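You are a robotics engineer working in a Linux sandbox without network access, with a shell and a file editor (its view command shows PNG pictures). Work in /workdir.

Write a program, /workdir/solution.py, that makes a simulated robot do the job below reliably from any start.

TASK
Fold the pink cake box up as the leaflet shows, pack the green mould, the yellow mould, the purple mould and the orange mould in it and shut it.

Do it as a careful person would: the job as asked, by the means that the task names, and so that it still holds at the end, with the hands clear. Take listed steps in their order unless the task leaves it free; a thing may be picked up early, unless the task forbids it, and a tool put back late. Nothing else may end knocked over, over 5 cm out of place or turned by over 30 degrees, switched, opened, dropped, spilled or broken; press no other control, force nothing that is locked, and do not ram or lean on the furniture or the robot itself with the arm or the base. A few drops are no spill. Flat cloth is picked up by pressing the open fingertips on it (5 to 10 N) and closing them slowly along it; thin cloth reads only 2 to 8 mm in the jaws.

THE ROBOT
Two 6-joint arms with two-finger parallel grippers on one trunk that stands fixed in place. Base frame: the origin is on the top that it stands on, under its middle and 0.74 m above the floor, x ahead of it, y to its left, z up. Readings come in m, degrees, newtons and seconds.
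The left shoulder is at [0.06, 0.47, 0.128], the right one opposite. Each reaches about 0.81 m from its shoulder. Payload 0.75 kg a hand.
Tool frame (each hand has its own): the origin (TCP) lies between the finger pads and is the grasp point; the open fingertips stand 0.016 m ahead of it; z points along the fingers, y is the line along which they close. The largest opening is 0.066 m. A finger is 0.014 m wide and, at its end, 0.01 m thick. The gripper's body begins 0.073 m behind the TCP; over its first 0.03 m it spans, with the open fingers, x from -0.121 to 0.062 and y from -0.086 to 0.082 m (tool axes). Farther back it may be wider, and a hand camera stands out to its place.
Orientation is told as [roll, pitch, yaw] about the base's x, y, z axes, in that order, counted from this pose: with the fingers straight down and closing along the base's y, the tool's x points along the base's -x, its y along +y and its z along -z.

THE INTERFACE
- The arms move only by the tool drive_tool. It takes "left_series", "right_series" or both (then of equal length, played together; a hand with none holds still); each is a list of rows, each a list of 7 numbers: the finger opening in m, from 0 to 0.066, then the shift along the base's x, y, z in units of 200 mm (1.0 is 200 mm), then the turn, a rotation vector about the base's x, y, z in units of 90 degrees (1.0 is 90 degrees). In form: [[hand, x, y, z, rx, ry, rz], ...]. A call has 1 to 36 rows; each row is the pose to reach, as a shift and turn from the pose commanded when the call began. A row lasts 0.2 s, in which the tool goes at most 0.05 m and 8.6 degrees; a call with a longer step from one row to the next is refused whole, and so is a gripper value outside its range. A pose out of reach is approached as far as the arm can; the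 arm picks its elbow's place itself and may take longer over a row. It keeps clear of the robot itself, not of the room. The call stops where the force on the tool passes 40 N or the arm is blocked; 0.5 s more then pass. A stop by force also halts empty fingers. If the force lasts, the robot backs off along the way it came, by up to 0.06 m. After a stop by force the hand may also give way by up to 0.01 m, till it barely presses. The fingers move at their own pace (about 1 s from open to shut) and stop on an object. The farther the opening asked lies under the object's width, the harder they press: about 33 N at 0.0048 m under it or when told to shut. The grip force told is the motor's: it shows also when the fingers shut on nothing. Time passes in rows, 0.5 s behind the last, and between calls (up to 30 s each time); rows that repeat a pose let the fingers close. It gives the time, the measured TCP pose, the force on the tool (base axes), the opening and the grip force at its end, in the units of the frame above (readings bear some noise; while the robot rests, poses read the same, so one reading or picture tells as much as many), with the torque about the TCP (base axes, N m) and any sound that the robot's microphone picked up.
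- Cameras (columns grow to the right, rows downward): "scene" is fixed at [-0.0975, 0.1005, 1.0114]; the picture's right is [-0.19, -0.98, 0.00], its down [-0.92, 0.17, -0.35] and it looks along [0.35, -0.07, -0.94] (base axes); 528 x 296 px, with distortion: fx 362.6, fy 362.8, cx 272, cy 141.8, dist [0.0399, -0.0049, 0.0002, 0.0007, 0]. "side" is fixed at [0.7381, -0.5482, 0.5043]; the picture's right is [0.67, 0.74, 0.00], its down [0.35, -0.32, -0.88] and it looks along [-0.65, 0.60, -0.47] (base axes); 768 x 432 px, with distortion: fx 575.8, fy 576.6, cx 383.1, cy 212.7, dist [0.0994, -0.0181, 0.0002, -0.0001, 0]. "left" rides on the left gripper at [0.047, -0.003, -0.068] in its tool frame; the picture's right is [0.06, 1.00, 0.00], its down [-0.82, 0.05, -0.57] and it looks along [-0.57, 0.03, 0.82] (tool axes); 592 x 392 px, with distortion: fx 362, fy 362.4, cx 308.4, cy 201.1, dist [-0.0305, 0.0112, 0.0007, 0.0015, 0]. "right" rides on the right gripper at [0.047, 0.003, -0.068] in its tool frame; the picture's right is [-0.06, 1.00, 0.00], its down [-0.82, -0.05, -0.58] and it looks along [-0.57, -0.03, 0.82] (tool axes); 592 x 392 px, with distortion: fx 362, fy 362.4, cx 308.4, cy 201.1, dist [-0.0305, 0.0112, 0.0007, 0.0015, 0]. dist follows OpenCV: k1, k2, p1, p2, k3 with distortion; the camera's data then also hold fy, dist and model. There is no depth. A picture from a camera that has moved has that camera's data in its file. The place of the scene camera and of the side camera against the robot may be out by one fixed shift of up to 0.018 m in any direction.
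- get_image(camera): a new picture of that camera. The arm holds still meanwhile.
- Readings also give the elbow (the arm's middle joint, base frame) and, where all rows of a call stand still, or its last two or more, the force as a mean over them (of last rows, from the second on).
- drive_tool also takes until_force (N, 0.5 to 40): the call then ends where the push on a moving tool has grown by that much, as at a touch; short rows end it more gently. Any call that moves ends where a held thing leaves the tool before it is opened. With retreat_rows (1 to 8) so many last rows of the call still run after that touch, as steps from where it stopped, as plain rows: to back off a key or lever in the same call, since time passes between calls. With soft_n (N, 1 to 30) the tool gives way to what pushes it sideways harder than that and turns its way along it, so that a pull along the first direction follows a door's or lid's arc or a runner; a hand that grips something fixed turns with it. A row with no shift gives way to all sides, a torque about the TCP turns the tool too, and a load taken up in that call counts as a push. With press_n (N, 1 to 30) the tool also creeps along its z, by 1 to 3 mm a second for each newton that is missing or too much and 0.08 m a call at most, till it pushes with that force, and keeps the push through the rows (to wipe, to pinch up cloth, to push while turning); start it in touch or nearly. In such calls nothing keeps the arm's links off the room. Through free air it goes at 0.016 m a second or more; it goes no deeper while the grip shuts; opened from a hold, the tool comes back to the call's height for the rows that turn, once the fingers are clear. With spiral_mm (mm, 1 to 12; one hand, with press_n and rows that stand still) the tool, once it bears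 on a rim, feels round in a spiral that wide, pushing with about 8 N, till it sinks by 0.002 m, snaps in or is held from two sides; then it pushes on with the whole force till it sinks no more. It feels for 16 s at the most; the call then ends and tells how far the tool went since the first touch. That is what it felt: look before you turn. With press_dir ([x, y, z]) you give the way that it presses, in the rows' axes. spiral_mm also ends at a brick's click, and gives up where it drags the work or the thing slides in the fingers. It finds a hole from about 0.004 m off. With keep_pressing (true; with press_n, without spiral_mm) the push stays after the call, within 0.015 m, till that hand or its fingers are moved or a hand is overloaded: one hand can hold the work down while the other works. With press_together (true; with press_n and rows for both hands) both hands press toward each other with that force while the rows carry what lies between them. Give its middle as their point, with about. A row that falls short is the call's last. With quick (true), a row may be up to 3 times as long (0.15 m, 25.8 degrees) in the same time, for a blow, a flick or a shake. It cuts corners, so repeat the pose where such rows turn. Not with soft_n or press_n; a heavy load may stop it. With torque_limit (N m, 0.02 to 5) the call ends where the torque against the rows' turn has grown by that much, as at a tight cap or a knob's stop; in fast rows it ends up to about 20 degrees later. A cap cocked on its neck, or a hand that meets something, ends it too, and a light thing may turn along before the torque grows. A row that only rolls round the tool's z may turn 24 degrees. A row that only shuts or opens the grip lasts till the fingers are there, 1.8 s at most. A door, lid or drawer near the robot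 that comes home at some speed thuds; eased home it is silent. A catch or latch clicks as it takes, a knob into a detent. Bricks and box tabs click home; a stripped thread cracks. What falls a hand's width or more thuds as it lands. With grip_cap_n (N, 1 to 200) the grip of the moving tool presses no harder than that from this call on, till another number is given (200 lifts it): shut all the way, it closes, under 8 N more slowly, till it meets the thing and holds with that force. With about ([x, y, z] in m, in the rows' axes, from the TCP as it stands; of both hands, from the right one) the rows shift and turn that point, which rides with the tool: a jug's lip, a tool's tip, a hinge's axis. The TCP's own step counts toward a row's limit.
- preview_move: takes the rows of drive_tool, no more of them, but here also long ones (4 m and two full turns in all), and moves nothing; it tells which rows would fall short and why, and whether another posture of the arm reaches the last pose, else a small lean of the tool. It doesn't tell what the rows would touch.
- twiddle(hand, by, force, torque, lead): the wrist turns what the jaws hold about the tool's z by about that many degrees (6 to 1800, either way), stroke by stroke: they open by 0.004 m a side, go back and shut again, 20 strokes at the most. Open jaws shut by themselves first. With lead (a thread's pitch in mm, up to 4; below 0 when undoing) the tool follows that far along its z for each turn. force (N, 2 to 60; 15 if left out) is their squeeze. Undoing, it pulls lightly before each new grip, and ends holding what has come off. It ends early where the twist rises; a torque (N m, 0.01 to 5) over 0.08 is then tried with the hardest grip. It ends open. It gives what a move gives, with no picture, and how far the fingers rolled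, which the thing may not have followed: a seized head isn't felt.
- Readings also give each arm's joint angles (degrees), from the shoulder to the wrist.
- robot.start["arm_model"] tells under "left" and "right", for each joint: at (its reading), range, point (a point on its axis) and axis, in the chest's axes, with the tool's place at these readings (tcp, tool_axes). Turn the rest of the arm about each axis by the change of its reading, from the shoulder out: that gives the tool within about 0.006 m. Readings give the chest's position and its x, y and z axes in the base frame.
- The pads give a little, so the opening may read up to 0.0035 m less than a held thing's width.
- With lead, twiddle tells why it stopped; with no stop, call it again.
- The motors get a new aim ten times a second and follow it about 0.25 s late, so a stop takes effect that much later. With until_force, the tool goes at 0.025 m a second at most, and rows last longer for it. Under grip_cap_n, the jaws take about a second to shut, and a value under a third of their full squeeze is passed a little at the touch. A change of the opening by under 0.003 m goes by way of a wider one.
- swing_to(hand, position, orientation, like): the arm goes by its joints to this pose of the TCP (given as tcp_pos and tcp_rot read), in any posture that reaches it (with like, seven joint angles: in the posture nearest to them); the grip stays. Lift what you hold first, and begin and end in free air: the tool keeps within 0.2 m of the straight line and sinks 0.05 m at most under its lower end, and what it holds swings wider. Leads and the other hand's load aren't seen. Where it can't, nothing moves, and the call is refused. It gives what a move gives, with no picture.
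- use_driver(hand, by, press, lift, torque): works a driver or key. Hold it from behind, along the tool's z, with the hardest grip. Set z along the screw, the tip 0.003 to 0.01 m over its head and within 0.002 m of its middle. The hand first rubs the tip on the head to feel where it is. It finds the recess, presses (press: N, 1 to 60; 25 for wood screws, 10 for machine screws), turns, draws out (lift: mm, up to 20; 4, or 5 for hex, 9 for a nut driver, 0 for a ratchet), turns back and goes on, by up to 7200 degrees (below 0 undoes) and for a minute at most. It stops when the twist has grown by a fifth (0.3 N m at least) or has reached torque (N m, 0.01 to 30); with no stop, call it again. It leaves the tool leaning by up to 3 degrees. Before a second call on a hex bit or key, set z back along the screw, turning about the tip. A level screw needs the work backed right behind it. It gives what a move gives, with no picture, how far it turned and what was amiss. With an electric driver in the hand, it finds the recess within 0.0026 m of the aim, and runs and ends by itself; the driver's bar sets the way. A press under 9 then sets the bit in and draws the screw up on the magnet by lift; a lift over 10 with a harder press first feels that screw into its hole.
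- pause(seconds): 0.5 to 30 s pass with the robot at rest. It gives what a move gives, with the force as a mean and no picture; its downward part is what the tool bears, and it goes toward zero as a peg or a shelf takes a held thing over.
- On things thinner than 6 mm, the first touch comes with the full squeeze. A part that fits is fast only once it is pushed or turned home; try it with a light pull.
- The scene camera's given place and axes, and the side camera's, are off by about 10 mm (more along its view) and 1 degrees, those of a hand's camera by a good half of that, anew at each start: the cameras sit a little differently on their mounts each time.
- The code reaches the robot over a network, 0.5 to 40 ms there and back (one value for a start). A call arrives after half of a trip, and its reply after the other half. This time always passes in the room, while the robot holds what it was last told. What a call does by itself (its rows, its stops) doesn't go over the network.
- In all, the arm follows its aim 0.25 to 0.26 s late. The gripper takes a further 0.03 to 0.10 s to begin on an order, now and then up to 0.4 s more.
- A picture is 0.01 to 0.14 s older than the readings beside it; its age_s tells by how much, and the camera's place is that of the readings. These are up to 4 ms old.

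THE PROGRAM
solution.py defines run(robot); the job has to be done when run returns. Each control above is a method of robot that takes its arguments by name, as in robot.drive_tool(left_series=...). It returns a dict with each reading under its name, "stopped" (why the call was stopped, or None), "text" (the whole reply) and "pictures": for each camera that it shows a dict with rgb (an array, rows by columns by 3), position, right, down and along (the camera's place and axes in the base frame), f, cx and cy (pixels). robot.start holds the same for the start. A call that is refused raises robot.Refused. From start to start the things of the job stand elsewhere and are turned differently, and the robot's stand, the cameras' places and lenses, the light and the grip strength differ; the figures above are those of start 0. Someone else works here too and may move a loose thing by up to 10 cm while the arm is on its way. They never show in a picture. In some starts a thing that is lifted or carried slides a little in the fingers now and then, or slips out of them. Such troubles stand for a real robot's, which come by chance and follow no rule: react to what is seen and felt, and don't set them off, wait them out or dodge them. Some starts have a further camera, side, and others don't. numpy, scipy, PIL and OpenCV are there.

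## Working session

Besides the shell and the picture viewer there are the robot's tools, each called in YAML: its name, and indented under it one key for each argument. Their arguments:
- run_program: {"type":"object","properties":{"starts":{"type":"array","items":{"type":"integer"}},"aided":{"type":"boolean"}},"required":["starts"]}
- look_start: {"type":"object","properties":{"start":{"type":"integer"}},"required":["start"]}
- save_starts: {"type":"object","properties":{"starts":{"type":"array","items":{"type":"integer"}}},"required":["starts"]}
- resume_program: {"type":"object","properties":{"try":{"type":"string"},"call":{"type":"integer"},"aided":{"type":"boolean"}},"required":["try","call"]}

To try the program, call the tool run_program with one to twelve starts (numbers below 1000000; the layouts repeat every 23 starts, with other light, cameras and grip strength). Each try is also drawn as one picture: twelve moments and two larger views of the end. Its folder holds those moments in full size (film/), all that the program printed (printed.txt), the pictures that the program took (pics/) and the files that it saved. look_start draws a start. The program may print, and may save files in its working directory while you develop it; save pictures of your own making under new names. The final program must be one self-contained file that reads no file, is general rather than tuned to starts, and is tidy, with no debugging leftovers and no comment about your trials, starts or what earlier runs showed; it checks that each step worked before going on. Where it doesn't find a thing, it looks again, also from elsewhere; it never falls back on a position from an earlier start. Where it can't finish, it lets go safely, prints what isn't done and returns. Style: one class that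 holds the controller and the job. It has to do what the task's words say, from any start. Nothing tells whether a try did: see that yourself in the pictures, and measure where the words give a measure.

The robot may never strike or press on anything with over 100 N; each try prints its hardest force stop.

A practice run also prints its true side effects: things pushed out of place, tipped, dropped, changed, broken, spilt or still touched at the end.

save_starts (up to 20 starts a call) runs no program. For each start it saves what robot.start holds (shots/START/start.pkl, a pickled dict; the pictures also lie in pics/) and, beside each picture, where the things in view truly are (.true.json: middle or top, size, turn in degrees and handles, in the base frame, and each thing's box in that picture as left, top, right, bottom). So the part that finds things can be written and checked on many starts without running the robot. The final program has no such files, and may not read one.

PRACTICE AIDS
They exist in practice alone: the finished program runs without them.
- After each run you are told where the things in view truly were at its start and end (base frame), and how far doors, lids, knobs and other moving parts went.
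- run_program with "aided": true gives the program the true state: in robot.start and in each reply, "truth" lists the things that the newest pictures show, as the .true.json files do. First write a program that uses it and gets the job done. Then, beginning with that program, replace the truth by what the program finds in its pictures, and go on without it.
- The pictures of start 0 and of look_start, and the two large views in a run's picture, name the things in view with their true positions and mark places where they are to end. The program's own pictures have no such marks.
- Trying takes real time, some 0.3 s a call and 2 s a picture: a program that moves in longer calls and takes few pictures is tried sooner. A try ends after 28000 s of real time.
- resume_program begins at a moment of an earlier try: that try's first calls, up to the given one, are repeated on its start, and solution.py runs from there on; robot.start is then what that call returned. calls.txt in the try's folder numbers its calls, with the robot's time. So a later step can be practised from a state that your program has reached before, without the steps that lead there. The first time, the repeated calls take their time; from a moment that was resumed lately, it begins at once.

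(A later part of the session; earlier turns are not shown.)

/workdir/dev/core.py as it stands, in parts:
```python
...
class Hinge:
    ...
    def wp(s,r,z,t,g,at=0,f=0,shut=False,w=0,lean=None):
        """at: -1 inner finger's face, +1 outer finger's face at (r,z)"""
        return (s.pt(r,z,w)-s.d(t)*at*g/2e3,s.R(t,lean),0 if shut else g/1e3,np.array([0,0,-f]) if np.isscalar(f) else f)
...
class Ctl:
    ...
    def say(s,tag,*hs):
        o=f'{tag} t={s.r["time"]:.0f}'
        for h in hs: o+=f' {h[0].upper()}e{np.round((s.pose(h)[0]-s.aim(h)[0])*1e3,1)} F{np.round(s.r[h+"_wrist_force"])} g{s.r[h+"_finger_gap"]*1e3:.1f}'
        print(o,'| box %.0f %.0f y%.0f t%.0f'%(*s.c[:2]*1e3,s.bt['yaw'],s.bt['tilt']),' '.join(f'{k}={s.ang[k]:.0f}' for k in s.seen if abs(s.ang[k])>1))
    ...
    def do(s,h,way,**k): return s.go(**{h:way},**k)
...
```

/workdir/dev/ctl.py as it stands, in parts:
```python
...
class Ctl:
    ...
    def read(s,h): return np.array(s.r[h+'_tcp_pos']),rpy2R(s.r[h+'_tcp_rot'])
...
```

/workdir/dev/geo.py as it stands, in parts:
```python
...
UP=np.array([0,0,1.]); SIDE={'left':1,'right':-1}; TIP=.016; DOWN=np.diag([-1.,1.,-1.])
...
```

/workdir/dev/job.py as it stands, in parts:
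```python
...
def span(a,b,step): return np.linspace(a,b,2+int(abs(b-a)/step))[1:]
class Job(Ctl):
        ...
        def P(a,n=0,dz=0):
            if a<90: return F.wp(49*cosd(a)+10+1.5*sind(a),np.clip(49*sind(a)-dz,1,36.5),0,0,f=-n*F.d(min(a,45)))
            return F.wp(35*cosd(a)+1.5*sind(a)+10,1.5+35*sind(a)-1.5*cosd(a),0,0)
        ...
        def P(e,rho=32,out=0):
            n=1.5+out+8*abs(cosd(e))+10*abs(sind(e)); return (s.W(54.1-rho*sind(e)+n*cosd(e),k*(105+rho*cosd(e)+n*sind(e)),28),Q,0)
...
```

```bash
cd /workdir/dev; cat geo.py; cat core.py
```

```text
import numpy as np, cv2, time, pickle
from itertools import product
from scipy.spatial.transform import Rotation
UP=np.array([0,0,1.]); SIDE={'left':1,'right':-1}; TIP=.016; DOWN=np.diag([-1.,1.,-1.])
def sind(a): return np.sin(np.radians(a))
def cosd(a): return np.cos(np.radians(a))
def unit(v): return np.asarray(v,float)/np.linalg.norm(v)
def rv(v): return cv2.Rodrigues(np.asarray(v,float))[0]
def turn(ax,deg): return rv(np.asarray(ax,float)*np.radians(deg))
def logR(R): return Rotation.from_matrix(R).as_rotvec()
def Rz(d): return turn(UP,d)
def rpy2R(o): return Rotation.from_euler('xyz',o,degrees=True).as_matrix()@DOWN
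def R2rpy(R): return Rotation.from_matrix(R@DOWN).as_euler('xyz',degrees=True)
def frame(z,y):
    z=unit(z); y=unit(y-z*(np.asarray(y)@z)); return np.c_[np.cross(y,z),y,z]
def tilt(az,deg,roll=0):
    """the hand's body leans by deg toward azimuth az; roll 0: rail level, mount on top"""
    return Rz(az+180)@turn([0,1,0],-deg)@DOWN@Rz(roll)
J6=[0,1,3,4,5,6]
class Arm:
    def __init__(s,start,hand):
        m=start['arm_model'][hand]; P=np.array(m['point'])+start['chest position']; s.sg=SIDE[hand]
        s.sh=P[1]; s.l1=np.linalg.norm(P[3]-P[1]); s.l2=np.linalg.norm(P[5]-P[3]); s.l3=np.linalg.norm(np.array(m['tcp'])-m['point'][5])
        s.l1,s.l2,s.l3=np.hypot(.3,.06),round(s.l2,3),round(s.l3,3)
        s.lim=np.radians(np.array(m['range'])[J6]); s.b=np.arctan2(.06,.3)
    def fk(s,q,full=False):
        R1=rv([0,0,-s.sg*q[0]]); y=R1[:,1]; el=s.sh+s.l1*(R1@[np.sin(q[1]+s.b),0,np.cos(q[1]+s.b)])
        R3=R1@rv([0,q[1]+q[2],0]); wr=el+s.l2*R3[:,2]; R4=R3@rv([0,0,-s.sg*q[3]]); R=R4@rv([0,q[4],0])@rv([0,0,-s.sg*q[5]]); p=wr+s.l3*R[:,2]
        if full: return p,R,np.array([s.sh,s.sh,el,wr,wr,wr]),np.array([-s.sg*UP,y,y,-s.sg*R3[:,2],R4[:,1],-s.sg*R[:,2]])
        return p,R
    def jac(s,q):
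        p,R,P,A=s.fk(q,True); return np.r_[np.cross(A,p-P).T,A.T]
    def ik(s,p,R,near=None,flip=False):
        w=p-s.l3*R[:,2]-s.sh; az=np.arctan2(w[1],w[0]); d=min(np.linalg.norm(w),s.l1+s.l2-1e-6)
        up=np.arctan2(np.hypot(w[0],w[1]),w[2])-np.arccos(np.clip((s.l1**2+d*d-s.l2**2)/(2*s.l1*d),-1,1))
        fo=up+np.arccos((d*d-s.l1**2-s.l2**2)/(2*s.l1*s.l2)); M=(rv([0,0,az])@rv([0,fo,0])).T@R
        a,b,c=np.arctan2(M[1,2],M[0,2]),np.arccos(np.clip(M[2,2],-1,1)),np.arctan2(M[2,1],-M[2,0])
        Q=np.array([[-s.sg*az,up-s.b,fo-up+s.b,-s.sg*(a+k*np.pi),b*(1-2*k),-s.sg*(c+k*np.pi)] for k in(0,1)])
        if near is None: return (Q[int(flip)]+np.pi)%(2*np.pi)-np.pi
        Q=near+(Q-near+np.pi)%(2*np.pi)-np.pi; return Q[np.abs(Q-near).sum(1).argmin()]
    def margin(s,q):
        return np.degrees(min((q-s.lim[:,0]).min(),(s.lim[:,1]-q).min(),abs(q[4])-.1,(q[2]-s.b-.2)*.7))
# ---- shapes (mm)
def hand_boxes(g):
    B=[(-36,36,-45,45,-122,-89),(-22,22,-86,86,-122,-89),(36,62,-13,13,-102,-74),(-121,-70,-23,23,-150,-92),(-70,-20,-15,15,-160,-135),(-30,30,-33,33,-245,-122)]
    for a,b,x,y in((0,14,8,10),(14,28,13,10.5),(28,44,19,15),(44,62,26,21),(62,89,30,25)):
        B+=[(-x,x,g/2,g/2+y,-b,-a),(-x,x,-g/2-y,-g/2,-b,-a)]
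    return np.array(B,float).reshape(-1,3,2)/1e3
def box_points(B,step=.018):
    out=[];idx=[]
    for i,b in enumerate(B):
        G=np.stack(np.meshgrid(*[np.linspace(l,h,2+int((h-l)/step)) for l,h in b]),-1).reshape(-1,3)
        G=G[((G==b[:,0])|(G==b[:,1])).any(1)]; out.append(G); idx+=[i]*len(G)
    return np.vstack(out),np.array(idx)
HP,HI=box_points(hand_boxes(0))
def hand_points(p,R,g,skip=0):
    P=HP.copy(); f=HI>=6; P[f,1]+=np.where(HI[f]%2,-1,1)*g/2
    return p+P[(HI<6)|(HI>=6+2*skip)]@R.T
def to_boxes(P,p,R,B):
    X=((P-p)@R)[:,None]; d=np.maximum(B[None,:,:,0]-X,X-B[None,:,:,1]); return np.where(d.max(2)<0,d.max(2),np.linalg.norm(np.maximum(d,0),axis=2)).min()
def to_segment(P,a,b):
    t=np.clip((P-a)@(b-a)/((b-a)@(b-a)),0,1); return np.linalg.norm(P-a-t[:,None]*(b-a),axis=1).min()
def rect(x0,x1,y0,y1): return [(x0,y0),(x1,y0),(x1,y1),(x0,y1)]
PANELS={'base':(None,(0,0),(1,0),rect(-54,54,-108,108)),'front':('base',(54.1,0),(1,0),rect(54,110.5,-105,105)),'back':('base',(-54.1,0),(-1,0),rect(-110.5,-54,-105,105)),
 'lid':('back',(-110.5,0),(-1,0),rect(-215,-110.5,-97,97)),'tuck':('lid',(-215,0),(-1,0),[(-215,93),(-247,93),(-260,88),(-265,75),(-265,-75),(-260,-88),(-247,-93),(-215,-93)])}
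for k,n in((1,'+'),(-1,'-')):
    f=lambda P,j=1:[(j*x,k*y) for x,y in P]
    ear=[(57.7,105),(108.3,105),(107,130),(93,154),(61.5,154),(57.7,150.5)]
    PANELS.update({'fear'+n:('front',(0,105*k),(0,k),f(ear)),'bear'+n:('back',(0,105*k),(0,k),f(ear,-1)),'outer'+n:('base',(0,108.2*k),(0,k),f(rect(-55.6,55.6,108.2,164.3))),
     'top'+n:('outer'+n,(0,164.3*k),(0,k),f(rect(-51.5,51.5,164.3,171.1))),'inner'+n:('top'+n,(0,171.1*k),(0,k),f([(-51.5,171.1),(51.5,171.1),(49,226.5),(-49,226.5)])),
     'wing'+n:('lid',(0,97*k),(0,k),f([(-113,97),(-113.7,104),(-117,112),(-123,119.5),(-136,130),(-157,143),(-191,143),(-209,97)]))})
def placed(c,B,ang):
    """for each panel (R,t): flat box-frame point (m) -> world"""
    T={}
    for n,(par,H,u,_) in PANELS.items():
        if par is None: T[n]=(B,c); continue
        H=np.array([*H,1.5])/1e3; Q=turn(np.cross([*u,0],UP),ang.get(n,0)); R,t=T[par]; T[n]=(R@Q,t+R@(H-Q@H))
    return T
EDGES={}
for n,v in PANELS.items():
    V=np.array(v[3])/1e3; E=np.roll(V,-1,0)-V; N=np.c_[E[:,1],-E[:,0]]/np.linalg.norm(E,axis=1)[:,None]; N*=np.sign(((V-V.mean(0))*N).sum(1))[:,None]; EDGES[n]=(N,(V*N).sum(1))
def to_panels(P,T,skip=()):
    best=(9,'')
    for n,(R,t) in T.items():
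        if n in skip: continue
        X=(P-t)@R; d=np.hypot(np.maximum((X[:,:2]@EDGES[n][0].T-EDGES[n][1]).max(1),0),np.maximum(np.abs(X[:,2]-.0015)-.0015,0)).min()
        best=min(best,(d,n))
    return best
if __name__=='__main__':
    import kin
    for n in(0,5,11):
        st=pickle.load(open(f'/workdir/shots/{n}/start.pkl','rb'))
        for h in SIDE:
            A=Arm(st,h); K=kin.Kin(st,h); q=K.q0+np.random.randn(6)*.3
            p,R=A.fk(q); p2,R2=K.fk(q); q2=A.ik(np.array(st[h+'_tcp_pos']),rpy2R(st[h+'_tcp_rot']))
            print(h,A.sh,A.l2,A.l3,((p-p2)*1e3).round(1),np.degrees(logR(R@R2.T)).round(2),np.abs(A.ik(p,R)-q).max().round(5),np.degrees(q2-K.q0).round(2))
    print(tilt(90,30).round(2),len(HP))
import sys
DRY='kin' in sys.modules
OTHER={'left':'right','right':'left'}
NAMES={'front':'front wall','back':'back wall','lid':'lid','tuck':'tuck flap'}
for k,n in(('+','right '),('-','left ')): NAMES.update({'fear'+k:n+'front ear','bear'+k:n+'back ear','outer'+k:n+'outer wall','top'+k:n+'wall top','inner'+k:n+'inner wall','wing'+k:n+'lid wing'})
class Hinge:
    """point H, flap direction u at 0 deg, n the way it folds; lengths in mm"""
    def __init__(s,H,u,n,side=1,lean=0):
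        s.H=np.array(H,float); s.u=np.array(u,float); s.n=np.array(n,float); s.ax=np.cross(s.u,s.n); s.side=side; s.lean=lean
    def pt(s,r,z,w=0): return s.H+(s.u*r+s.n*z+s.ax*w)/1e3
    def d(s,t): return s.u*cosd(t)+s.n*sind(t)
    def R(s,t,lean=None): return turn(s.ax,t)@turn(s.u,s.lean if lean is None else lean)@frame(-s.n,s.u*s.side)
    def wp(s,r,z,t,g,at=0,f=0,shut=False,w=0,lean=None):
        """at: -1 inner finger's face, +1 outer finger's face at (r,z)"""
        return (s.pt(r,z,w)-s.d(t)*at*g/2e3,s.R(t,lean),0 if shut else g/1e3,np.array([0,0,-f]) if np.isscalar(f) else f)
    def on(s,r,a,g,**k): return s.wp(r*cosd(a),1.5+r*sind(a),a-90,g,**k)
def arc(p,R,H,ax,a,g=0,step=10):
    return [(H+turn(ax,b)@(p-H),turn(ax,b)@R,g) for b in np.linspace(0,a,2+int(abs(a)/step))[1:]]
class Ctl:
    KP=np.array([110,265,227,40,40,15.])
    def __init__(s,robot,start=None):
        s.rb=robot; s.r=robot.start; s.A={h:Arm(start or s.r,h) for h in SIDE}
        s.off={h:np.zeros(6) for h in SIDE}; s.gap={h:s.r[h+'_finger_gap'] for h in SIDE}; s.dirn={h:np.zeros(6) for h in SIDE}; s.F={h:np.zeros(3) for h in SIDE}
        s.cmd={h:None for h in SIDE}; s.q={}; s.ang={}; s.take(s.r)
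    def init(s):
        for h in SIDE: s.q[h]=s.qnow(h)
    def qnow(s,h): return s.A[h].ik(np.array(s.r[h+'_tcp_pos']),rpy2R(s.r[h+'_tcp_rot']),np.radians(np.array(s.r[h+'_joint angles'])[J6]))+s.off[h]
    def tip(s,h,q): p,R=s.A[h].fk(q); return p+TIP*R[:,2],R
    def pose(s,h): return s.tip(h,s.qnow(h))
    def aim(s,h): return s.tip(h,s.q[h])
    def ik(s,h,p,R,near=None): return s.A[h].ik(p-TIP*R[:,2],R,near)
    def motor(s,h,q,d,f):
        p,R,P,A=s.A[h].fk(q,True)
        ms=[(1,.79,P[1]+.74*(P[2]-P[1])),(2,.32,P[2]+.53*(P[3]-P[2])),(3,.41,P[3]-.05*unit(P[3]-P[2])),(4,.115,P[4]+.047*R[:,2]),(5,.6,p+R@[-.028,0,-.095])]
        t=np.array([sum(A[j]@np.cross(c-P[j],[0,0,-9.81*m]) for k,m,c in ms if k>=j) if j in(1,2) else 0 for j in range(6)])
        band=np.array([.28,.35,.35,.2,.22,.3])+.052*np.abs(t)
        return s.A[h].fk(q-s.off[h]+np.radians(band*d-.16*t)+np.cross(A,p+TIP*R[:,2]-P)@f/s.KP)
    def take(s,r):
        if 'time' in r: s.r=r
        for t in r.get('truth') or []:
            if t['name']=='pink cake box': s.c=np.array([*t['centre'][:2],0]); s.B=Rz(t['yaw']-90); s.bt=t
            for k,n in NAMES.items():
                if t['name']=='pink cake box '+n: s.ang[k]=t['now']
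        s.seen=[k for k,n in NAMES.items() if any(t['name']=='pink cake box '+n for t in r.get('truth') or [])]
        if r.get('stopped'): print('  STOP',r['stopped'][:85])
        for l in r.get('text','').splitlines():
            if any(w in l for w in('click','thud','sound','crack')): print('  SOUND',l[:120])
        return r
    def sync(s,h):
        p,R=s.motor(h,s.q[h],s.dirn[h],s.F[h])
        s.take(s.rb.swing_to(hand=h,position=p.tolist(),orientation=R2rpy(R).tolist(),like=np.insert(np.degrees(s.q[h]-s.off[h]),2,0).tolist())); s.cmd[h]=(p,R)
    def track(s,h,way,v,w):
        p0,R0=s.aim(h); g0=s.gap[h]; f0=s.F[h]; q=s.q[h]; out=[]
        for wp in way:
            p,R,g=wp[:3]; f=np.asarray(wp[3],float) if len(wp)>3 else np.zeros(3)
            p=p0 if p is None else np.asarray(p,float); R=R0 if R is None else R; g=g0 if g is None else g
            a=logR(R@R0.T); n=max(1,int(np.ceil(max(np.linalg.norm(p-p0)/(v*.2),np.degrees(np.linalg.norm(a))/(w*.2),abs(g-g0)/.012,np.linalg.norm(f-f0)/5)-1e-6)))
            for t in np.arange(1,n+1)/n:
                q=s.ik(h,p0+t*(p-p0),rv(a*t)@R0,q); out.append((q,g0+t*(g-g0),f0+t*(f-f0)))
            p0,R0,g0,f0=p,R,g,f
        m=min(s.A[h].margin(o[0]-s.off[h]) for o in out)
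        if m<2: print('  !! joint margin',h,round(m,1))
        return out
    def go(s,left=None,right=None,v=.08,w=35,hold=0,**kw):
        return s.play({h:s.track(h,way,v,w) for h,way in(('left',left),('right',right)) if way},hold,**kw)
    def play(s,T,hold=0,**kw):
        n=max(len(t) for t in T.values())+hold; C={}
        for h,t in T.items():
            if s.cmd[h] is None: s.sync(h)
            q=s.q[h]; d=s.dirn[h]; C[h]=[]
            for q1,g,f in t+[t[-1]]*(n-len(t)):
                d=np.clip(d+(q1-q)/np.radians(.1),-1,1); q=q1; C[h].append((*s.motor(h,q,d,f),g,q,d,f))
        i=0
        while i<n:
            r=s.take(s.rb.drive_tool(**{h+'_series':[[float(np.clip(g,0,.066)),*((p-s.cmd[h][0])/.2).tolist(),*(logR(R@s.cmd[h][1].T)/(np.pi/2)).tolist()] for p,R,g,*_ in C[h][i:i+36]] for h in C},**kw))
            why=r['stopped']; i=min(n,i+(int(why.split('row')[1].split()[0]) if why else 36))
            for h in C: p,R,s.gap[h],s.q[h],s.dirn[h],s.F[h]=C[h][i-1]; s.cmd[h]=(p,R)
            if why:
                for h in C:
                    if 'left the tool' not in why: s.q[h]=s.qnow(h); s.dirn[h]=np.zeros(6); s.F[h]=np.zeros(3)
                    s.sync(h)
                if 'left the tool' not in why: return False
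        return True
    def clear(s,h,q,g,ang=None,skip=0,but=(),other=True):
        p,R=s.tip(h,q); P=hand_points(p,R,g,skip); J=s.A[h].fk(q,True)[2]
        out=[(P[:,2].min(),'table'),to_panels(P,placed(s.c,s.B,s.ang if ang is None else ang),but),(to_segment(P,np.zeros(3),np.array([-.03,0,.4]))-.04,'pole'),(to_segment(P,s.A[h].sh-[0,0,.12],s.A[h].sh)-.085,'foot')]
        if other:
            o=OTHER[h]; Jo=s.A[o].fk(s.q[o],True)[2]; arm=J[2]+np.linspace(0,1,12)[:,None]*(J[3]-J[2])
            out+=[(to_boxes(P,*s.aim(o),hand_boxes(s.gap[o])),'hand'),(to_segment(P,Jo[2],Jo[3])-.035,'arm'),(to_boxes(arm,*s.aim(o),hand_boxes(s.gap[o]))-.035,'forearm')]
        return min(out)
    def rate(s,h,way,angs=None,skip=2,but=(),other=True):
        q=None; m=99; c=(9,'')
        for i,wp in enumerate(way):
            q=s.ik(h,wp[0],wp[1],q); m=min(m,s.A[h].margin(q-s.off[h])); c=min(c,s.clear(h,q,wp[2],angs and {**s.ang,**angs[i]},skip,but,other))
        return round(m),round(c[0]*1e3),c[1]
    def travel(s,h,wp):
        a=s.q[h]; b=s.ik(h,*wp[:2]); g=wp[2]; lim=s.A[h].lim+s.off[h][:,None]; best=None
        def up(q,z):
            p,R=s.tip(h,q); r=s.ik(h,np.r_[p[:2],max(z,p[2])],R,q); r[2]=max(r[2],.5); return np.clip(r,lim[:,0]+.05,lim[:,1]-.05)
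        need=min(.02,s.clear(h,a,s.gap[h])[0]-.002,s.clear(h,b,g)[0]-.002)
        for z in(0,.06,.1,.15,.2,.26,.32):
            V=[a,up(a,z),up(b,z),b]; Q=[];G=[]
            for k,(u,v) in enumerate(zip(V,V[1:])):
                (p0,R0),(p1,R1)=s.tip(h,u),s.tip(h,v); n=int(np.ceil(max(np.linalg.norm(p1-p0)/.045,np.abs(v-u).max()/.26,np.linalg.norm(logR(R1@R0.T))/.26)-1e-6))
                if n: T=np.arange(1,n+2)/(n+1); Q+=list(u+(v-u)*((T+(1-np.cos(np.pi*T))/2)/2)[:,None]); G+=list(s.gap[h]+(g-s.gap[h])*(T if k==1 else 0*T+k/2))
            if not Q: return
            c=min(s.clear(h,u+(v-u)*t,x) for u,v,x in zip([a]+Q,Q,G) for t in(.33,.67,1))
            if best is None or c[0]>best[0][0]: best=(c,Q,G)
            if c[0]>=need: break
        c,Q,G=best
        if c[0]<need: print('  !! travel clearance',h,c)
        G[-1]=g; s.play({h:[(q,x,np.zeros(3)) for q,x in zip(Q,G)]},quick=True)
    def pic(s,c): return s.take(s.rb.get_image(camera=c))['pictures'][c]
    def say(s,tag,*hs):
        o=f'{tag} t={s.r["time"]:.0f}'
        for h in hs: o+=f' {h[0].upper()}e{np.round((s.pose(h)[0]-s.aim(h)[0])*1e3,1)} F{np.round(s.r[h+"_wrist_force"])} g{s.r[h+"_finger_gap"]*1e3:.1f}'
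        print(o,'| box %.0f %.0f y%.0f t%.0f'%(*s.c[:2]*1e3,s.bt['yaw'],s.bt['tilt']),' '.join(f'{k}={s.ang[k]:.0f}' for k in s.seen if abs(s.ang[k])>1))
    def W(s,x,y,z): return s.c+s.B@np.array([x,y,z])/1e3
    def HG(s,x,y,u,**k): return Hinge(s.W(x,y,0),s.B@[*u,0],UP,**k)
    def back(s,h,d,g):
        s.go(**{h:[(None,None,g)]}); p,R=s.aim(h); s.go(**{h:[(p-R[:,2]*d,R,g)]},v=.15)
    def park(s,h): s.travel(h,(np.array([.3,SIDE[h]*.32,.22]),tilt(90*SIDE[h],0),.066))
    def holdway(s,x,y,az,t,roll,P=14,z=3):
        R=s.B@tilt(az,t,roll); p=s.W(x,y,z+(7*abs(cosd(roll))+10*abs(sind(roll)))*sind(t))
        return [(p+[0,0,.012],R,0),(p,R,0),(p,R,0,[0,0,-P])]
    def hold(s,h,*a,**k):
        way=s.holdway(*a,**k); s.chk('hold',h,way); s.travel(h,way[0]); s.go(**{h:way[1:]},v=.04)
    def chk(s,tag,h,way,**k):
        r=s.rate(h,way,**k)
        if DRY or r[0]<8 or r[1]<6: print('   ',tag,h,r)
    def do(s,h,way,**k): return s.go(**{h:way},**k)
    def wait(s,t): s.take(s.rb.pause(seconds=t))
    def unhold(s,h):
        p,R=s.aim(h); s.go(**{h:[(p,R,0),(p+[0,0,.015],R,0)]},v=.06)
def cal11(s):
    s.off={'right':np.radians([2.2,.25,.03,-3.5,-1.21,-.52]),'left':np.radians([1.85,-.84,-.29,-1.8,-2.37,.17])}
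    s.off['right'][1:3]+=np.radians([-.04*4.8+.1,-.12*3.3-.1]); s.off['left'][1:3]+=np.radians([.09*7+.1,.06*3.4-.1]); s.init()
class Count:
    def __init__(s,rb): s.rb=rb; s.n=0; s.start=rb.start; s.Refused=rb.Refused
    def __getattr__(s,k):
        def f(**a): s.n+=1; return getattr(s.rb,k)(**a)
        return f
def mark(s,name):
    if not DRY: pickle.dump({k:v for k,v in s.__dict__.items() if k not in('rb','A','r')}|{'n':s.rb.n},open(name+'.pkl','wb')); print('MARK',name,s.rb.n)
def begin(robot,run=None,name=None,start=11):
    s=Job(Count(robot),pickle.load(open(f'/workdir/shots/{start}/start.pkl','rb')) if run else None); cal11(s)
    if name:
        d=pickle.load(open(f'/workdir/runs/{run}_start{start}/{name}.pkl','rb')); s.rb.n=d.pop('n'); s.__dict__.update(d)
        if DRY: s.cmd={h:None for h in SIDE}
    return s
```

```bash
cd /workdir/dev; cat job.py; cat e11.py; cat mk.sh; cat dry.py
```

```text
L,R='left','right'; SG={1:'+',-1:'-'}; HAND={1:L,-1:R}; HOME=np.array([.255,-.155,0]); WORK=np.array([.24,-.07,0])
def span(a,b,step): return np.linspace(a,b,2+int(abs(b-a)/step))[1:]
class Job(Ctl):
    def guess(s,**a):
        s.ang.update({k.replace('P','+').replace('M','-'):v for k,v in a.items()})
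    def drag(s,c,yaw,N=5):
        y0=np.degrees(np.arctan2(s.B[1,0],s.B[0,0])); c0=s.c; W={}
        for k,h in HAND.items():
            P=np.array([-.015,k*.13,.005]); R0=tilt(90*k,15,90*k)
            ps=[(c0+t*(c-c0)+Rz(y0+t*(yaw-y0))@P,Rz((y0+t*(yaw-y0))/2)@R0) for t in np.linspace(0,1,7)]
            W[h]=[(ps[0][0]+[0,0,.015],ps[0][1],0),(*ps[0],0),(*ps[0],0,[0,0,-N])]+[(p,Q,0,.4*N*unit(p-o[0])-N*UP) for (p,Q),o in zip(ps[1:],ps)]+[(*ps[-1],0),(ps[-1][0]+[0,0,.02],ps[-1][1],0)]
            s.chk('drag',h,W[h]); s.travel(h,W[h][0])
        s.go(**{h:W[h][1:3] for h in W},v=.04); s.say('down',L,R)
        n=max(len(s.track(h,W[h][3:-2],.05,30)) for h in W); T={h:s.track(h,W[h][3:-2],.05,30) for h in W}
        s.play(T); s.say('dragged',L,R); s.go(**{h:W[h][-2:] for h in W},v=.05)
        if DRY: s.c=c; s.B=Rz(yaw)
    def back_ear(s,k,N=8,top=160):
        h=HAND[k]; o=OTHER[h]; F=s.HG(-78,105*k,(0,k),side=k)
        def P(a,n=0,dz=0):
            if a<90: return F.wp(49*cosd(a)+10+1.5*sind(a),np.clip(49*sind(a)-dz,1,36.5),0,0,f=-n*F.d(min(a,45)))
            return F.wp(35*cosd(a)+1.5*sind(a)+10,1.5+35*sind(a)-1.5*cosd(a),0,0)
        s.travel(h,F.wp(63,60,0,0)); s.hold(o,*((-82,-62,0,33,270) if k>0 else (-82,60,90,25,180)))
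        over=[P(a,5*(a<55),9) for a in span(10,top,8)]
        s.chk('ear',h,over,but=list(PANELS))
        s.do(h,[F.wp(62,10,0,0)]); s.do(h,[F.wp(62,1,0,0),F.wp(59,1,0,0),F.wp(59,1,0,0,f=-N*F.u)],v=.03); s.say('ear in',h)
        s.do(h,[P(a,N) for a in span(0,36,12)],v=.08); s.say('ear up',h)
        s.do(h,[P(36),F.wp(64,20,0,0),F.wp(64,2.5,0,0),F.wp(58,2.5,0,0)],v=.06); s.say('again',h)
        s.do(h,over,v=.06); s.wait(2); s.say('ear over',h)
        s.do(h,[P(a,0,9) for a in span(top,65,15)]+[F.wp(45,70,0,0)],v=.1); s.unhold(o); s.say('ear free')
        if DRY: s.ang['bear'+SG[k]]=88
    def front_wall(s,top=138,wait=20):
        E=s.HG(-80,105,(0,1),side=1); F=s.HG(54.1,-25,(1,0),side=-1); r=36; lift=np.array([0,0,.055])
        s.travel(R,F.wp(72,25,-48,66,1))
        way=[E.wp(0,65,0,36),E.wp(0,25,0,36)]; s.chk('handle',L,way); s.travel(L,way[0]); s.do(L,way[1:]); s.do(L,[E.wp(0,25,0,0)],hold=2)
        p,Q=s.aim(L); s.do(L,[(p+lift,Q,0)]); s.pic('scene'); s.say('lifted',L)
        way=[F.wp(70,12,-48,66,1),F.wp(33,12,-48,66,1)]; s.chk('scoop',R,way+[F.on(r,a,3) for a in span(45,top,10)],but=list(PANELS),other=False)
        s.do(R,way); s.say('under',R)
        s.do(L,[(p+[0,0,.004],Q,0)]); s.back(L,.05,.03); s.say('let go',R)
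        s.hold(L,38,45,110,30,0,P=16); s.say('held',L,R); F=s.HG(54.1,-25,(1,0),side=-1)
        def lower(a,g): b=max(a,42); return F.wp(56.5*cosd(a)+1.5*sind(a)-20*cosd(b),1.5+56.5*sind(a)-1.5*cosd(a)-20*sind(b),b-90,g,1)
        s.do(R,[lower(*w) for w in((32,50),(40,36),(46,22),(52,12))],v=.05); s.say('swept',R)
        s.do(R,[F.on(r,52,3,shut=True)],hold=2); s.say('pinched',R)
        s.unhold(L); s.travel(L,(s.W(0,230,110),s.B@tilt(90,0,90),0)); mark(s,'pinched')
    def overbend(s,top=156,wait=15):
        F=s.HG(54.1,-25,(1,0),side=-1); r=36
        def press(a,t,g): return F.wp(40*cosd(a)+1.5*sind(a),1.5+40*sind(a)-1.5*cosd(a),t,g,1)
        s.do(R,[F.on(r,a,3,shut=True,f=2) for a in span(52,132,10)]); s.say('132',R); s.gap[R]=.003
        way=[press(136,42,8),press(140,25,20),press(145,8,30),press(top,8,30)]; s.chk('press',R,way,but=['front'])
        s.do(R,way,v=.05); s.say('top',R); s.wait(wait); s.say('top',R)
        s.do(R,[press(a,8,g) for a,g in((140,32),(120,36),(100,36),(80,36))]); s.back(R,.05,.036); s.say('90',R); s.guess(front=90) if DRY else 0
    def grab_front(s,h,P=8):
        k=SIDE[h]; F=s.HG(54.1,50*k,(1,0),side=-k,lean=-20*k); way=[F.on(75,90,30),F.on(38,90,30)]
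        s.chk('grab',h,way); s.travel(h,way[0]); s.do(h,way[1:]); s.do(h,[F.on(38,90,0)]); s.do(h,[F.on(38,90,0,f=P)],hold=1); s.say('grabbed',h)
    def front_ear(s,k,top=158):
        h=HAND[k]; Q=s.B@DOWN
        def P(e,rho=32,out=0):
            n=1.5+out+8*abs(cosd(e))+10*abs(sind(e)); return (s.W(54.1-rho*sind(e)+n*cosd(e),k*(105+rho*cosd(e)+n*sind(e)),28),Q,0)
        a=P(0,out=10); way=[(a[0]+[0,0,.045],Q,0),a]+[P(e) for e in span(0,top,12)]
        s.chk('front ear',h,way); s.travel(h,way[0]); s.do(h,way[1:],v=.07); s.wait(3); s.say('ear over',h)
        s.do(h,[P(e) for e in span(top,70,20)]+[(P(70)[0]+[0,0,.045],Q,0)],v=.1); s.say('ear free',h)
        if DRY: s.ang['fear'+SG[k]]=88
    def flap(s,th,ta,ia,d,off=1.5):
        """point on the outer face of the inner wall, d from its crease, and that wall's direction"""
        a=th+ta+ia; e=lambda x:np.array([cosd(x),sind(x)])
        return (*([0,1.5]+56.1*e(th)+6.8*e(th+ta)+d*e(a)+off*e(a-90)),a)
    def flap_up(s,k):
        h=HAND[k]; o=OTHER[h]; F=s.HG(0,108.2*k,(0,k),side=k)
        def P(th,ta):
            r,z,a=s.flap(th,ta,ta,28); t=np.clip(a-105,-50,-10); return F.wp(r+10*cosd(t),z+10*sind(t),t,0)
        way=[F.wp(135,22,-50,0),F.wp(96,22,-50,0)]; push=[P(a,.35*a) for a in span(20,90,10)]+[P(90,45)]
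        s.chk('flap',h,way+push,but=list(PANELS)); s.travel(h,F.wp(140,30,-50,0))
        p,Q=s.aim(o); f=s.F[o]; s.do(o,[(p,Q,0),(p+[0,0,.055],Q,0)]); s.say('lifted',o)
        s.do(h,way); s.do(o,[(p,Q,0),(p,Q,0,f*1.5)]); s.say('under',h,o)
        s.do(h,push,v=.06); s.say('pushed',h,o)
        s.do(h,[F.wp(20,85,-10,0),F.wp(65,90,-10,0),F.wp(70,125,-10,0)],v=.12); s.do(o,[(p,Q,0,f)]); s.say('free',h)
        if DRY: s.ang.update({'outer'+SG[k]:45,'top'+SG[k]:20,'inner'+SG[k]:20})
    def back_wall(s):
        F=s.HG(-54.1,-105,(-1,0)); Q=s.B@tilt(180,50,0); p=F.pt(24,29); swing=arc(p,Q,F.pt(0,1.5),F.ax,95)
        way=[(p-Q[:,2]*.04,Q,.03),(p,Q,.03)]; s.chk('swing',R,way+swing,angs=[{'back':a} for a in(0,0,*span(0,95,10))],but=['bear-'],other=False)
        s.travel(R,way[0]); s.hold(L,-12,45,60,25,0,P=16); s.do(R,way[1:]); s.do(R,[(p,Q,0)],hold=2); s.say('ear',R)
        for i in(0,2,4,6): s.do(R,swing[i:i+2]); s.say('swing',R)
        s.do(R,[(*w,s.B@[3,0,-5]) for w in swing[8:]]+[(*swing[-1],-10*UP)]); s.say('90',R); s.wait(8)
        d=WORK-s.c; (p,Q),(p2,Q2)=s.aim(R),s.aim(L); f=2*unit(d)
        s.go(right=[(p,Q,0,-6*UP)],left=[(p2,Q2,0,-5*UP)]); s.go(right=[(p+d,Q,0,f-6*UP)],left=[(p2+d,Q2,0,f-5*UP)]); s.do(R,[(p+d,Q,0,-10*UP)]); s.say('shifted',R)
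        if DRY: s.ang['back']=90; s.c=WORK
        s.unhold(L); s.say('held',R)
    def roll(s,k):
        h=HAND[k]; F=s.HG(6,108.2*k,(0,k),side=k,lean=10*k)
        def P(th,ta):
            r,z,a=s.flap(th,ta,ta,28); return F.wp(r+10,z,0,64,-1)
        def D(b,d,out):
            r,z,a=s.flap(90,90,b,d); g=min(64,1.5+out-r); return F.wp(r,z,0,g,-1)
        a=F.wp(92,72,0,64,-1); push=[a]+[P(a,.35*a) for a in(70,80,90)]+[P(90,40),F.wp(-40,63,0,64,-1)]
        down=[D(0,38,18),D(15,38,10),D(30,38,2),D(45,38,0),D(60,38,0),D(75,38,0),D(90,38,0)]
        s.chk('roll',h,push+down,but=[n+SG[k] for n in('outer','top','inner')]); s.travel(h,(a[0]+[0,0,.05],*a[1:]))
        s.do(h,push[:3],v=.06); s.say("mid",h); s.do(h,push[3:],v=.06); s.say("over",h)
        s.do(h,down[:3],v=.03); s.say('30',h); s.do(h,down[3:5],v=.03); s.say('60',h); s.do(h,down[5:],v=.03); s.say('90',h)
        s.do(h,[(None,None,0)],hold=3); s.say('squeezed',h)
        s.do(h,[(None,None,.03)]); s.say('opened',h); s.back(h,.07,.03); s.say('away',h)
def run(robot):
    s=begin(robot)
    s.park(R); s.pic('scene')
    s.drag(HOME,0); s.say('home')
    s.back_ear(-1); s.back_ear(1); mark(s,'ears')
    s.front_wall(); s.overbend(); s.pic("scene"); mark(s,'front'); s.grab_front(R); s.front_ear(1); mark(s,'fear')
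    s.flap_up(1); s.back(R,.05,.03); mark(s,'flap')
    s.back_wall(); s.pic('scene'); mark(s,'back'); s.roll(1); s.pic('scene'); s.say('end'); mark(s,'roll')
cat geo.py core.py "$@" | sed '/^if __name__/,/^    print(tilt/d' > ../solution.py
"""kinematic dry run of solution.py: perfect robot, constant truth"""
import sys,pickle,json,runpy,numpy as np
from kin import Kin,R2rpy,rpy2R,rv,logR,J6
class Robot:
    class Refused(Exception): pass
    def __init__(s,n=11,angles={}):
        d=pickle.load(open(f'/workdir/shots/{n}/start.pkl','rb')); s.start=d; s.t=0; s.n=0
        tr=json.load(open(f'/workdir/shots/{n}/pics/000_scene.true.json')); tr=tr if isinstance(tr,list) else tr['things']
        b=[t for t in tr if t['name']=='pink cake box']
        d['truth']=b+[dict(name='pink cake box '+k,now=v) for k,v in angles.items()]+[t for t in tr if t['name']=='mould']
        s.K={h:Kin(d,h) for h in('left','right')}; s.q={h:s.K[h].q0.copy() for h in s.K}; s.g={h:.066 for h in s.K}; s.c={h:s.K[h].fk(s.q[h]) for h in s.K}
    def reply(s):
        r=dict(s.start); r.pop('truth'); r['time']=round(s.t,1); r['stopped']=None; s.n+=1
        for h in s.K:
            p,R=s.K[h].fk(s.q[h]); r[h+'_tcp_pos']=p; r[h+'_tcp_rot']=R2rpy(R); r[h+'_joint angles']=np.insert(np.degrees(s.q[h]),2,0).tolist(); r[h+'_finger_gap']=s.g[h]
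        return r
    def swing_to(s,hand,position,orientation,like):
        s.q[hand],e=s.K[hand].ik(np.array(position),rpy2R(orientation),np.radians(np.array(like)[J6])); s.c[hand]=(np.array(position),rpy2R(orientation)); s.t+=2.5; return s.reply()
    def drive_tool(s,**k):
        for h in s.K:
            p0,R0_=s.c[h]; a=np.zeros(7)
            for row in k.get(h+'_series',[]):
                row=np.array(row); p=p0+row[1:4]*.2; R=rv(row[4:]*np.pi/2)@R0_
                if np.linalg.norm(p-s.c[h][0])>.05*(3 if k.get("quick") else 1) or np.degrees(np.linalg.norm(logR(R@s.c[h][1].T)))>8.6*(3 if k.get("quick") else 1): print('!! REFUSED step',h,s.t)
                s.q[h],e=s.K[h].ik(p,R,s.q[h]); s.c[h]=(p,R); s.g[h]=row[0]
        s.t+=.5+.2*len(k.get('left_series') or k['right_series']); return s.reply()
    def get_image(s,camera): return {'pictures':{camera:s.start['pictures'][camera]}}
    def pause(s,seconds): s.t+=seconds; return s.reply()
if __name__=='__main__':
    A={}
    A.update(eval(sys.argv[1]) if len(sys.argv)>1 else {})
    rb=Robot(11,A); runpy.run_path('/workdir/solution.py')['run'](rb); print(rb.t,rb.n)
```

```bash
cd /workdir; ls runs/029_start11 runs/029_start11/pics | head -40; cat runs/029_start11/printed.txt | cut -c1-200; ls tmp | head -80
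```

```text
runs/029_start11:
calls.txt
film
film.png
pics
printed.txt
roll.pkl
solution.py

runs/029_start11/pics:
126_scene.json
126_scene.png
130_side.json
130_side.png
132_side.json
132_side.png
137_side.json
137_side.png
141_scene.json
141_scene.png
    roll left (35, 0, 'fear+')
mid t=202 Le[0.1 0.8 0.9] F[-6. 11. -1.] g63.5 | box 239 -73 y90 t0 fear+=86 outer+=79 top+=48 inner+=4 wing+=-2 bear-=87
over t=204 Le[3.8 4.9 3.5] F[-6. 14.  2.] g63.1 | box 241 -73 y89 t0 fear+=92 bear+=90 outer+=90 top+=59 inner+=27 wing+=-1 bear-=88
30 t=206 Le[ 3.6 -3.1  7.3] F[ 1. -1.  7.] g44.1 | box 241 -73 y89 t0 fear+=94 bear+=92 outer+=91 top+=57 inner+=57 wing+=-1 bear-=89
60 t=208 Le[ 3.2 -1.4  5.6] F[  7. -12.   2.] g28.4 | box 241 -73 y89 t0 fear+=94 outer+=91 top+=59 inner+=90 wing+=-1 bear-=89
90 t=209 Le[ 3.4 -2.8 10.1] F[ 4. -6.  4.] g11.1 | box 241 -73 y89 t0 fear+=91 outer+=90 top+=59 inner+=115 wing+=-1 bear-=89
squeezed t=210 Le[ 3.3 -1.8  9.8] F[  6. -10.   6.] g8.8 | box 241 -73 y89 t0 fear+=90 outer+=90 top+=57 inner+=121 wing+=-1 bear-=89
opened t=211 Le[ 3.2 -2.3  9.6] F[ 2. -2.  2.] g30.1 | box 241 -73 y89 t0 fear+=89 outer+=89 top+=49 inner+=110 wing+=-1 bear-=89
away t=213 Le[-0.4 -0.8  0.8] F[-1.  0. -7.] g29.9 | box 241 -72 y89 t0 fear+=89 outer+=87 top+=46 inner+=88 wing+=-1 bear-=89
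end t=213 | box 241 -72 y89 t0 fear+=89 outer+=87 top+=46 inner+=88 wing+=-1 bear-=89
MARK roll 111
m0.png
m1.png
mm.py
mont.py
mont2.py
parts.py
v.png
```

View /workdir/runs/029_start11/film.png

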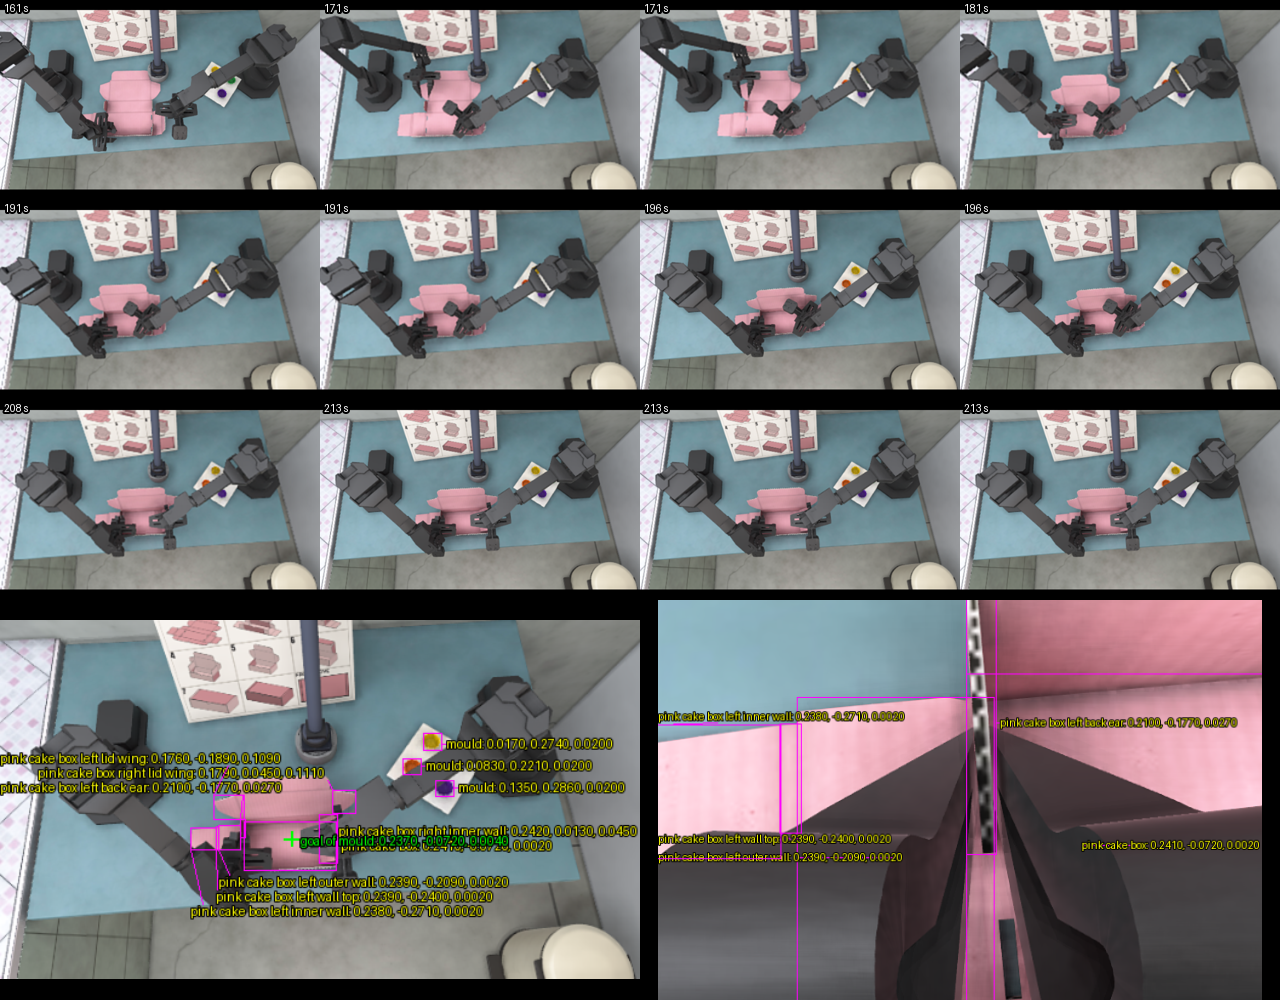

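```bash
cd /workdir; cat tmp/mm.py; python3 - <<'E'
from PIL import Image
ims=[Image.open(f'runs/029_start11/pics/{n}_side.png') for n in (130,132,137)]
print(ims[0].size)
E
python3 tmp/mm.py tmp/v.png 2 768 runs/029_start11/pics/130_side.png runs/029_start11/pics/132_side.png runs/029_start11/pics/137_side.png shots/11/pics/000_scene.png; head -40 dev/edge.py | cut -c1-250
```

```text
import sys,cv2,numpy as np,os
# usage: mm.py out ncol width files...
out,nc,w=sys.argv[1],int(sys.argv[2]),int(sys.argv[3])
ims=[]
for f in sys.argv[4:]:
    im=cv2.imread(f); h=int(im.shape[0]*w/im.shape[1])
    im=cv2.resize(im,(w,h),interpolation=cv2.INTER_AREA if w<im.shape[1] else cv2.INTER_CUBIC)
    cv2.putText(im,os.path.basename(f)[:-4],(4,14),0,0.5,(0,255,255),1)
    ims.append(im)
H=max(i.shape[0] for i in ims)
ims=[np.pad(i,((0,H-i.shape[0]),(0,0),(0,0))) for i in ims]
while len(ims)%nc: ims.append(np.zeros_like(ims[0]))
cv2.imwrite(out,np.vstack([np.hstack(ims[i:i+nc]) for i in range(0,len(ims),nc)]))
(768, 432)
from vis import *
from scipy.ndimage import map_coordinates
half=[(100.5,0),(103.5,7.3),(110.5,10.5),(110.5,105),(108.3,105)]
mid=[(107,130),(93,154),(61.5,154),(57.7,150.5),(57.7,105),(54,105),(55.6,112),(55.6,164.5),(51.5,164.5),(49,226.5),(39,226.5),(37.5,229.3),(19.5,229.3),(18,226.5)]
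half+=mid+[(-x,y) for x,y in mid[::-1]]
half+=[(-108.3,105),(-110.5,105),(-110.5,97),(-113,97),(-113.7,104),(-117,112),(-123,119.5),(-136,130),(-157,143),(-191,143),(-209,97.5),(-215,97.5),(-215,93),(-247,93),(-256,90.5),(-262.5,84),(-265,75),(-265,0)]
half=np.array(half)/1000; OUT=np.r_[half,half[-2:0:-1]*[1,-1]]
def samples(poly,step=.003,minlen=.008):
    P=[];N=[];I=[]
    for i,(a,b) in enumerate(zip(poly,np.roll(poly,-1,0))):
        L=np.linalg.norm(b-a)
        if L<minlen: continue
        d=(b-a)/L
        for s in np.arange(.002,L-.0015,step): P.append(a+d*s);N.append([d[1],-d[0]]);I.append(i)
    return np.array(P),np.array(N),np.array(I)
SP,SN,SI=samples(OUT)
for sx in(1,-1):
    for sy in(1,-1):
        a,b,c=samples(np.array([(17,99),(17,103.7),(40,103.7),(40,99)])/1000,.002,.004)
        SP=np.r_[SP,a*[sx,sy]];SN=np.r_[SN,b*[sx,sy]];SI=np.r_[SI,c+1000]
def pinkness(rgb):
    f=rgb.astype(np.float32); return cv2.GaussianBlur(f[...,0]-f[...,1],(0,0),.6)
def dark(rgb): return cv2.dilate((cv2.morphologyEx((rgb.max(-1)<85).astype(np.uint8),cv2.MORPH_OPEN,np.ones((11,11)))),np.ones((11,11)))>0
def find(f,m,uv,n,w):
    s=np.arange(-w-2,w+2.01,.5); G=uv[:,None]+n[:,None]*s[None,:,None]
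    v=map_coordinates(f,[G[...,1],G[...,0]],order=1,cval=np.nan); bad=map_coordinates(m.astype(np.float32),[G[...,1],G[...,0]],order=1,cval=1)>0
    g=v[:,:-4]-v[:,4:]; g[np.isnan(g)|bad[:,2:-2]]=0; g*=np.exp(-.5*(s[2:-2]/(1.5*w))**2)
    k=np.clip(g.argmax(1),1,g.shape[1]-2); i=np.arange(len(k)); a,b,c=g[i,k-1],g[i,k],g[i,k+1]
    off=s[2:-2][k]+.25*(a-c)/np.minimum(a-2*b+c,-1e-6)
    return off,(b>14)&(a>0)&(c>0)&(np.abs(off)<w)
def refine(pic,c,B,R,t,ws=(14,8,5,3,3),prior=(.05,.02)):
    f=pinkness(pic['rgb']);m=dark(pic['rgb']);P=np.c_[SP,np.full(len(SP),.003)]@B.T+c;N=np.c_[SN,np.zeros(len(SN))]@B.T
    for w in ws:
        uv=proj(pic,P,R,t); T=np.cross([0,0,1],N); tg=proj(pic,P+T*1e-3,R,t)-uv; n=np.c_[tg[:,1],-tg[:,0]]; n/=np.linalg.norm(n,axis=1)[:,None]+1e-9
        n*=np.sign(((proj(pic,P+N*1e-3,R,t)-uv)*n).sum(1))[:,None]
        off,ok=find(f,m,uv,n,w); ok&=((P-t)@R[:,2]>.02); tgt=(uv+n*off[:,None])[ok]; n=n[ok]
        if ok.sum()<20: return R,t,9,0,None,None
        for it in range(6):
            fun=lambda x:((proj(pic,P[ok],rv(x[:3])@R,t+x[3:])-tgt)*n).sum(1)
            r=fun(np.zeros(6)); J=np.stack([(fun(e*1e-5)-r)/1e-5 for e in np.eye(6)],1)
```

View /workdir/tmp/v.png

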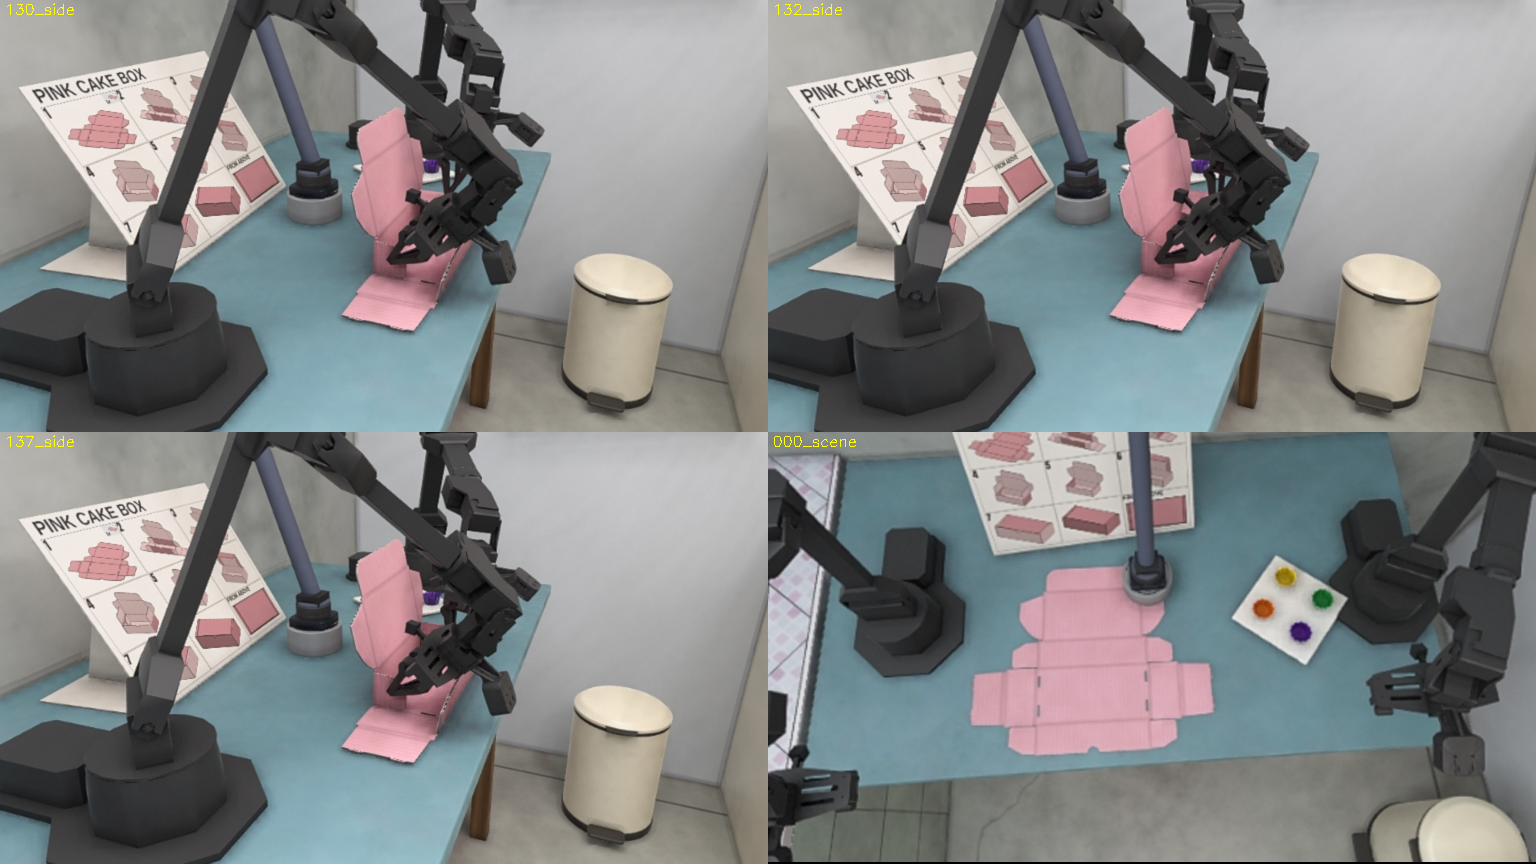

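```bash
cd /workdir/dev; python3 - <<'E'
s=open('job.py').read()
old=s[s.index("        s.do(h,[F.wp(62,10,0,0)]); s.do(h,[F.wp(62,1,0,0)"):s.index("        s.do(h,[P(a,N) for a in span(0,36,12)]")]
new="""        s.do(h,[F.wp(65,10,0,0)]); s.do(h,[F.wp(65,0,0,0),F.wp(65,0,0,0,f=3)],v=.03); s.say('ear down',h)
        s.do(h,[F.wp(59,0,0,0,f=-3*UP-2*F.u),F.wp(59,0,0,0,f=-3*UP-N*F.u)],v=.03); s.say('ear in',h)
"""
s=s.replace(old,new)
open('job.py','w').write(s)
E
sh mk.sh job.py e11.py; python3 dry.py | grep -v ' t='
```

```text
    drag left (38, 25, 'outer+')
    drag right (15, 25, 'inner-')
    hold left (14, 20, 'back')
    ear right (28, 31, 'foot')
    hold right (50, 17, 'bear-')
    ear left (22, 17, 'hand')
    handle left (26, 15, 'bear+')
    scoop right (14, 20, 'table')
    hold left (29, 1, 'hand')
    press right (39, 32, 'bear+')
    grab right (38, 14, 'front')
    front ear left (2, 1, 'fear+')
    flap left (22, 13, 'table')
    swing right (28, 3, 'table')
    hold left (22, 0, 'fear+')
    roll left (36, 2, 'fear+')
196.99999999999994 95
```

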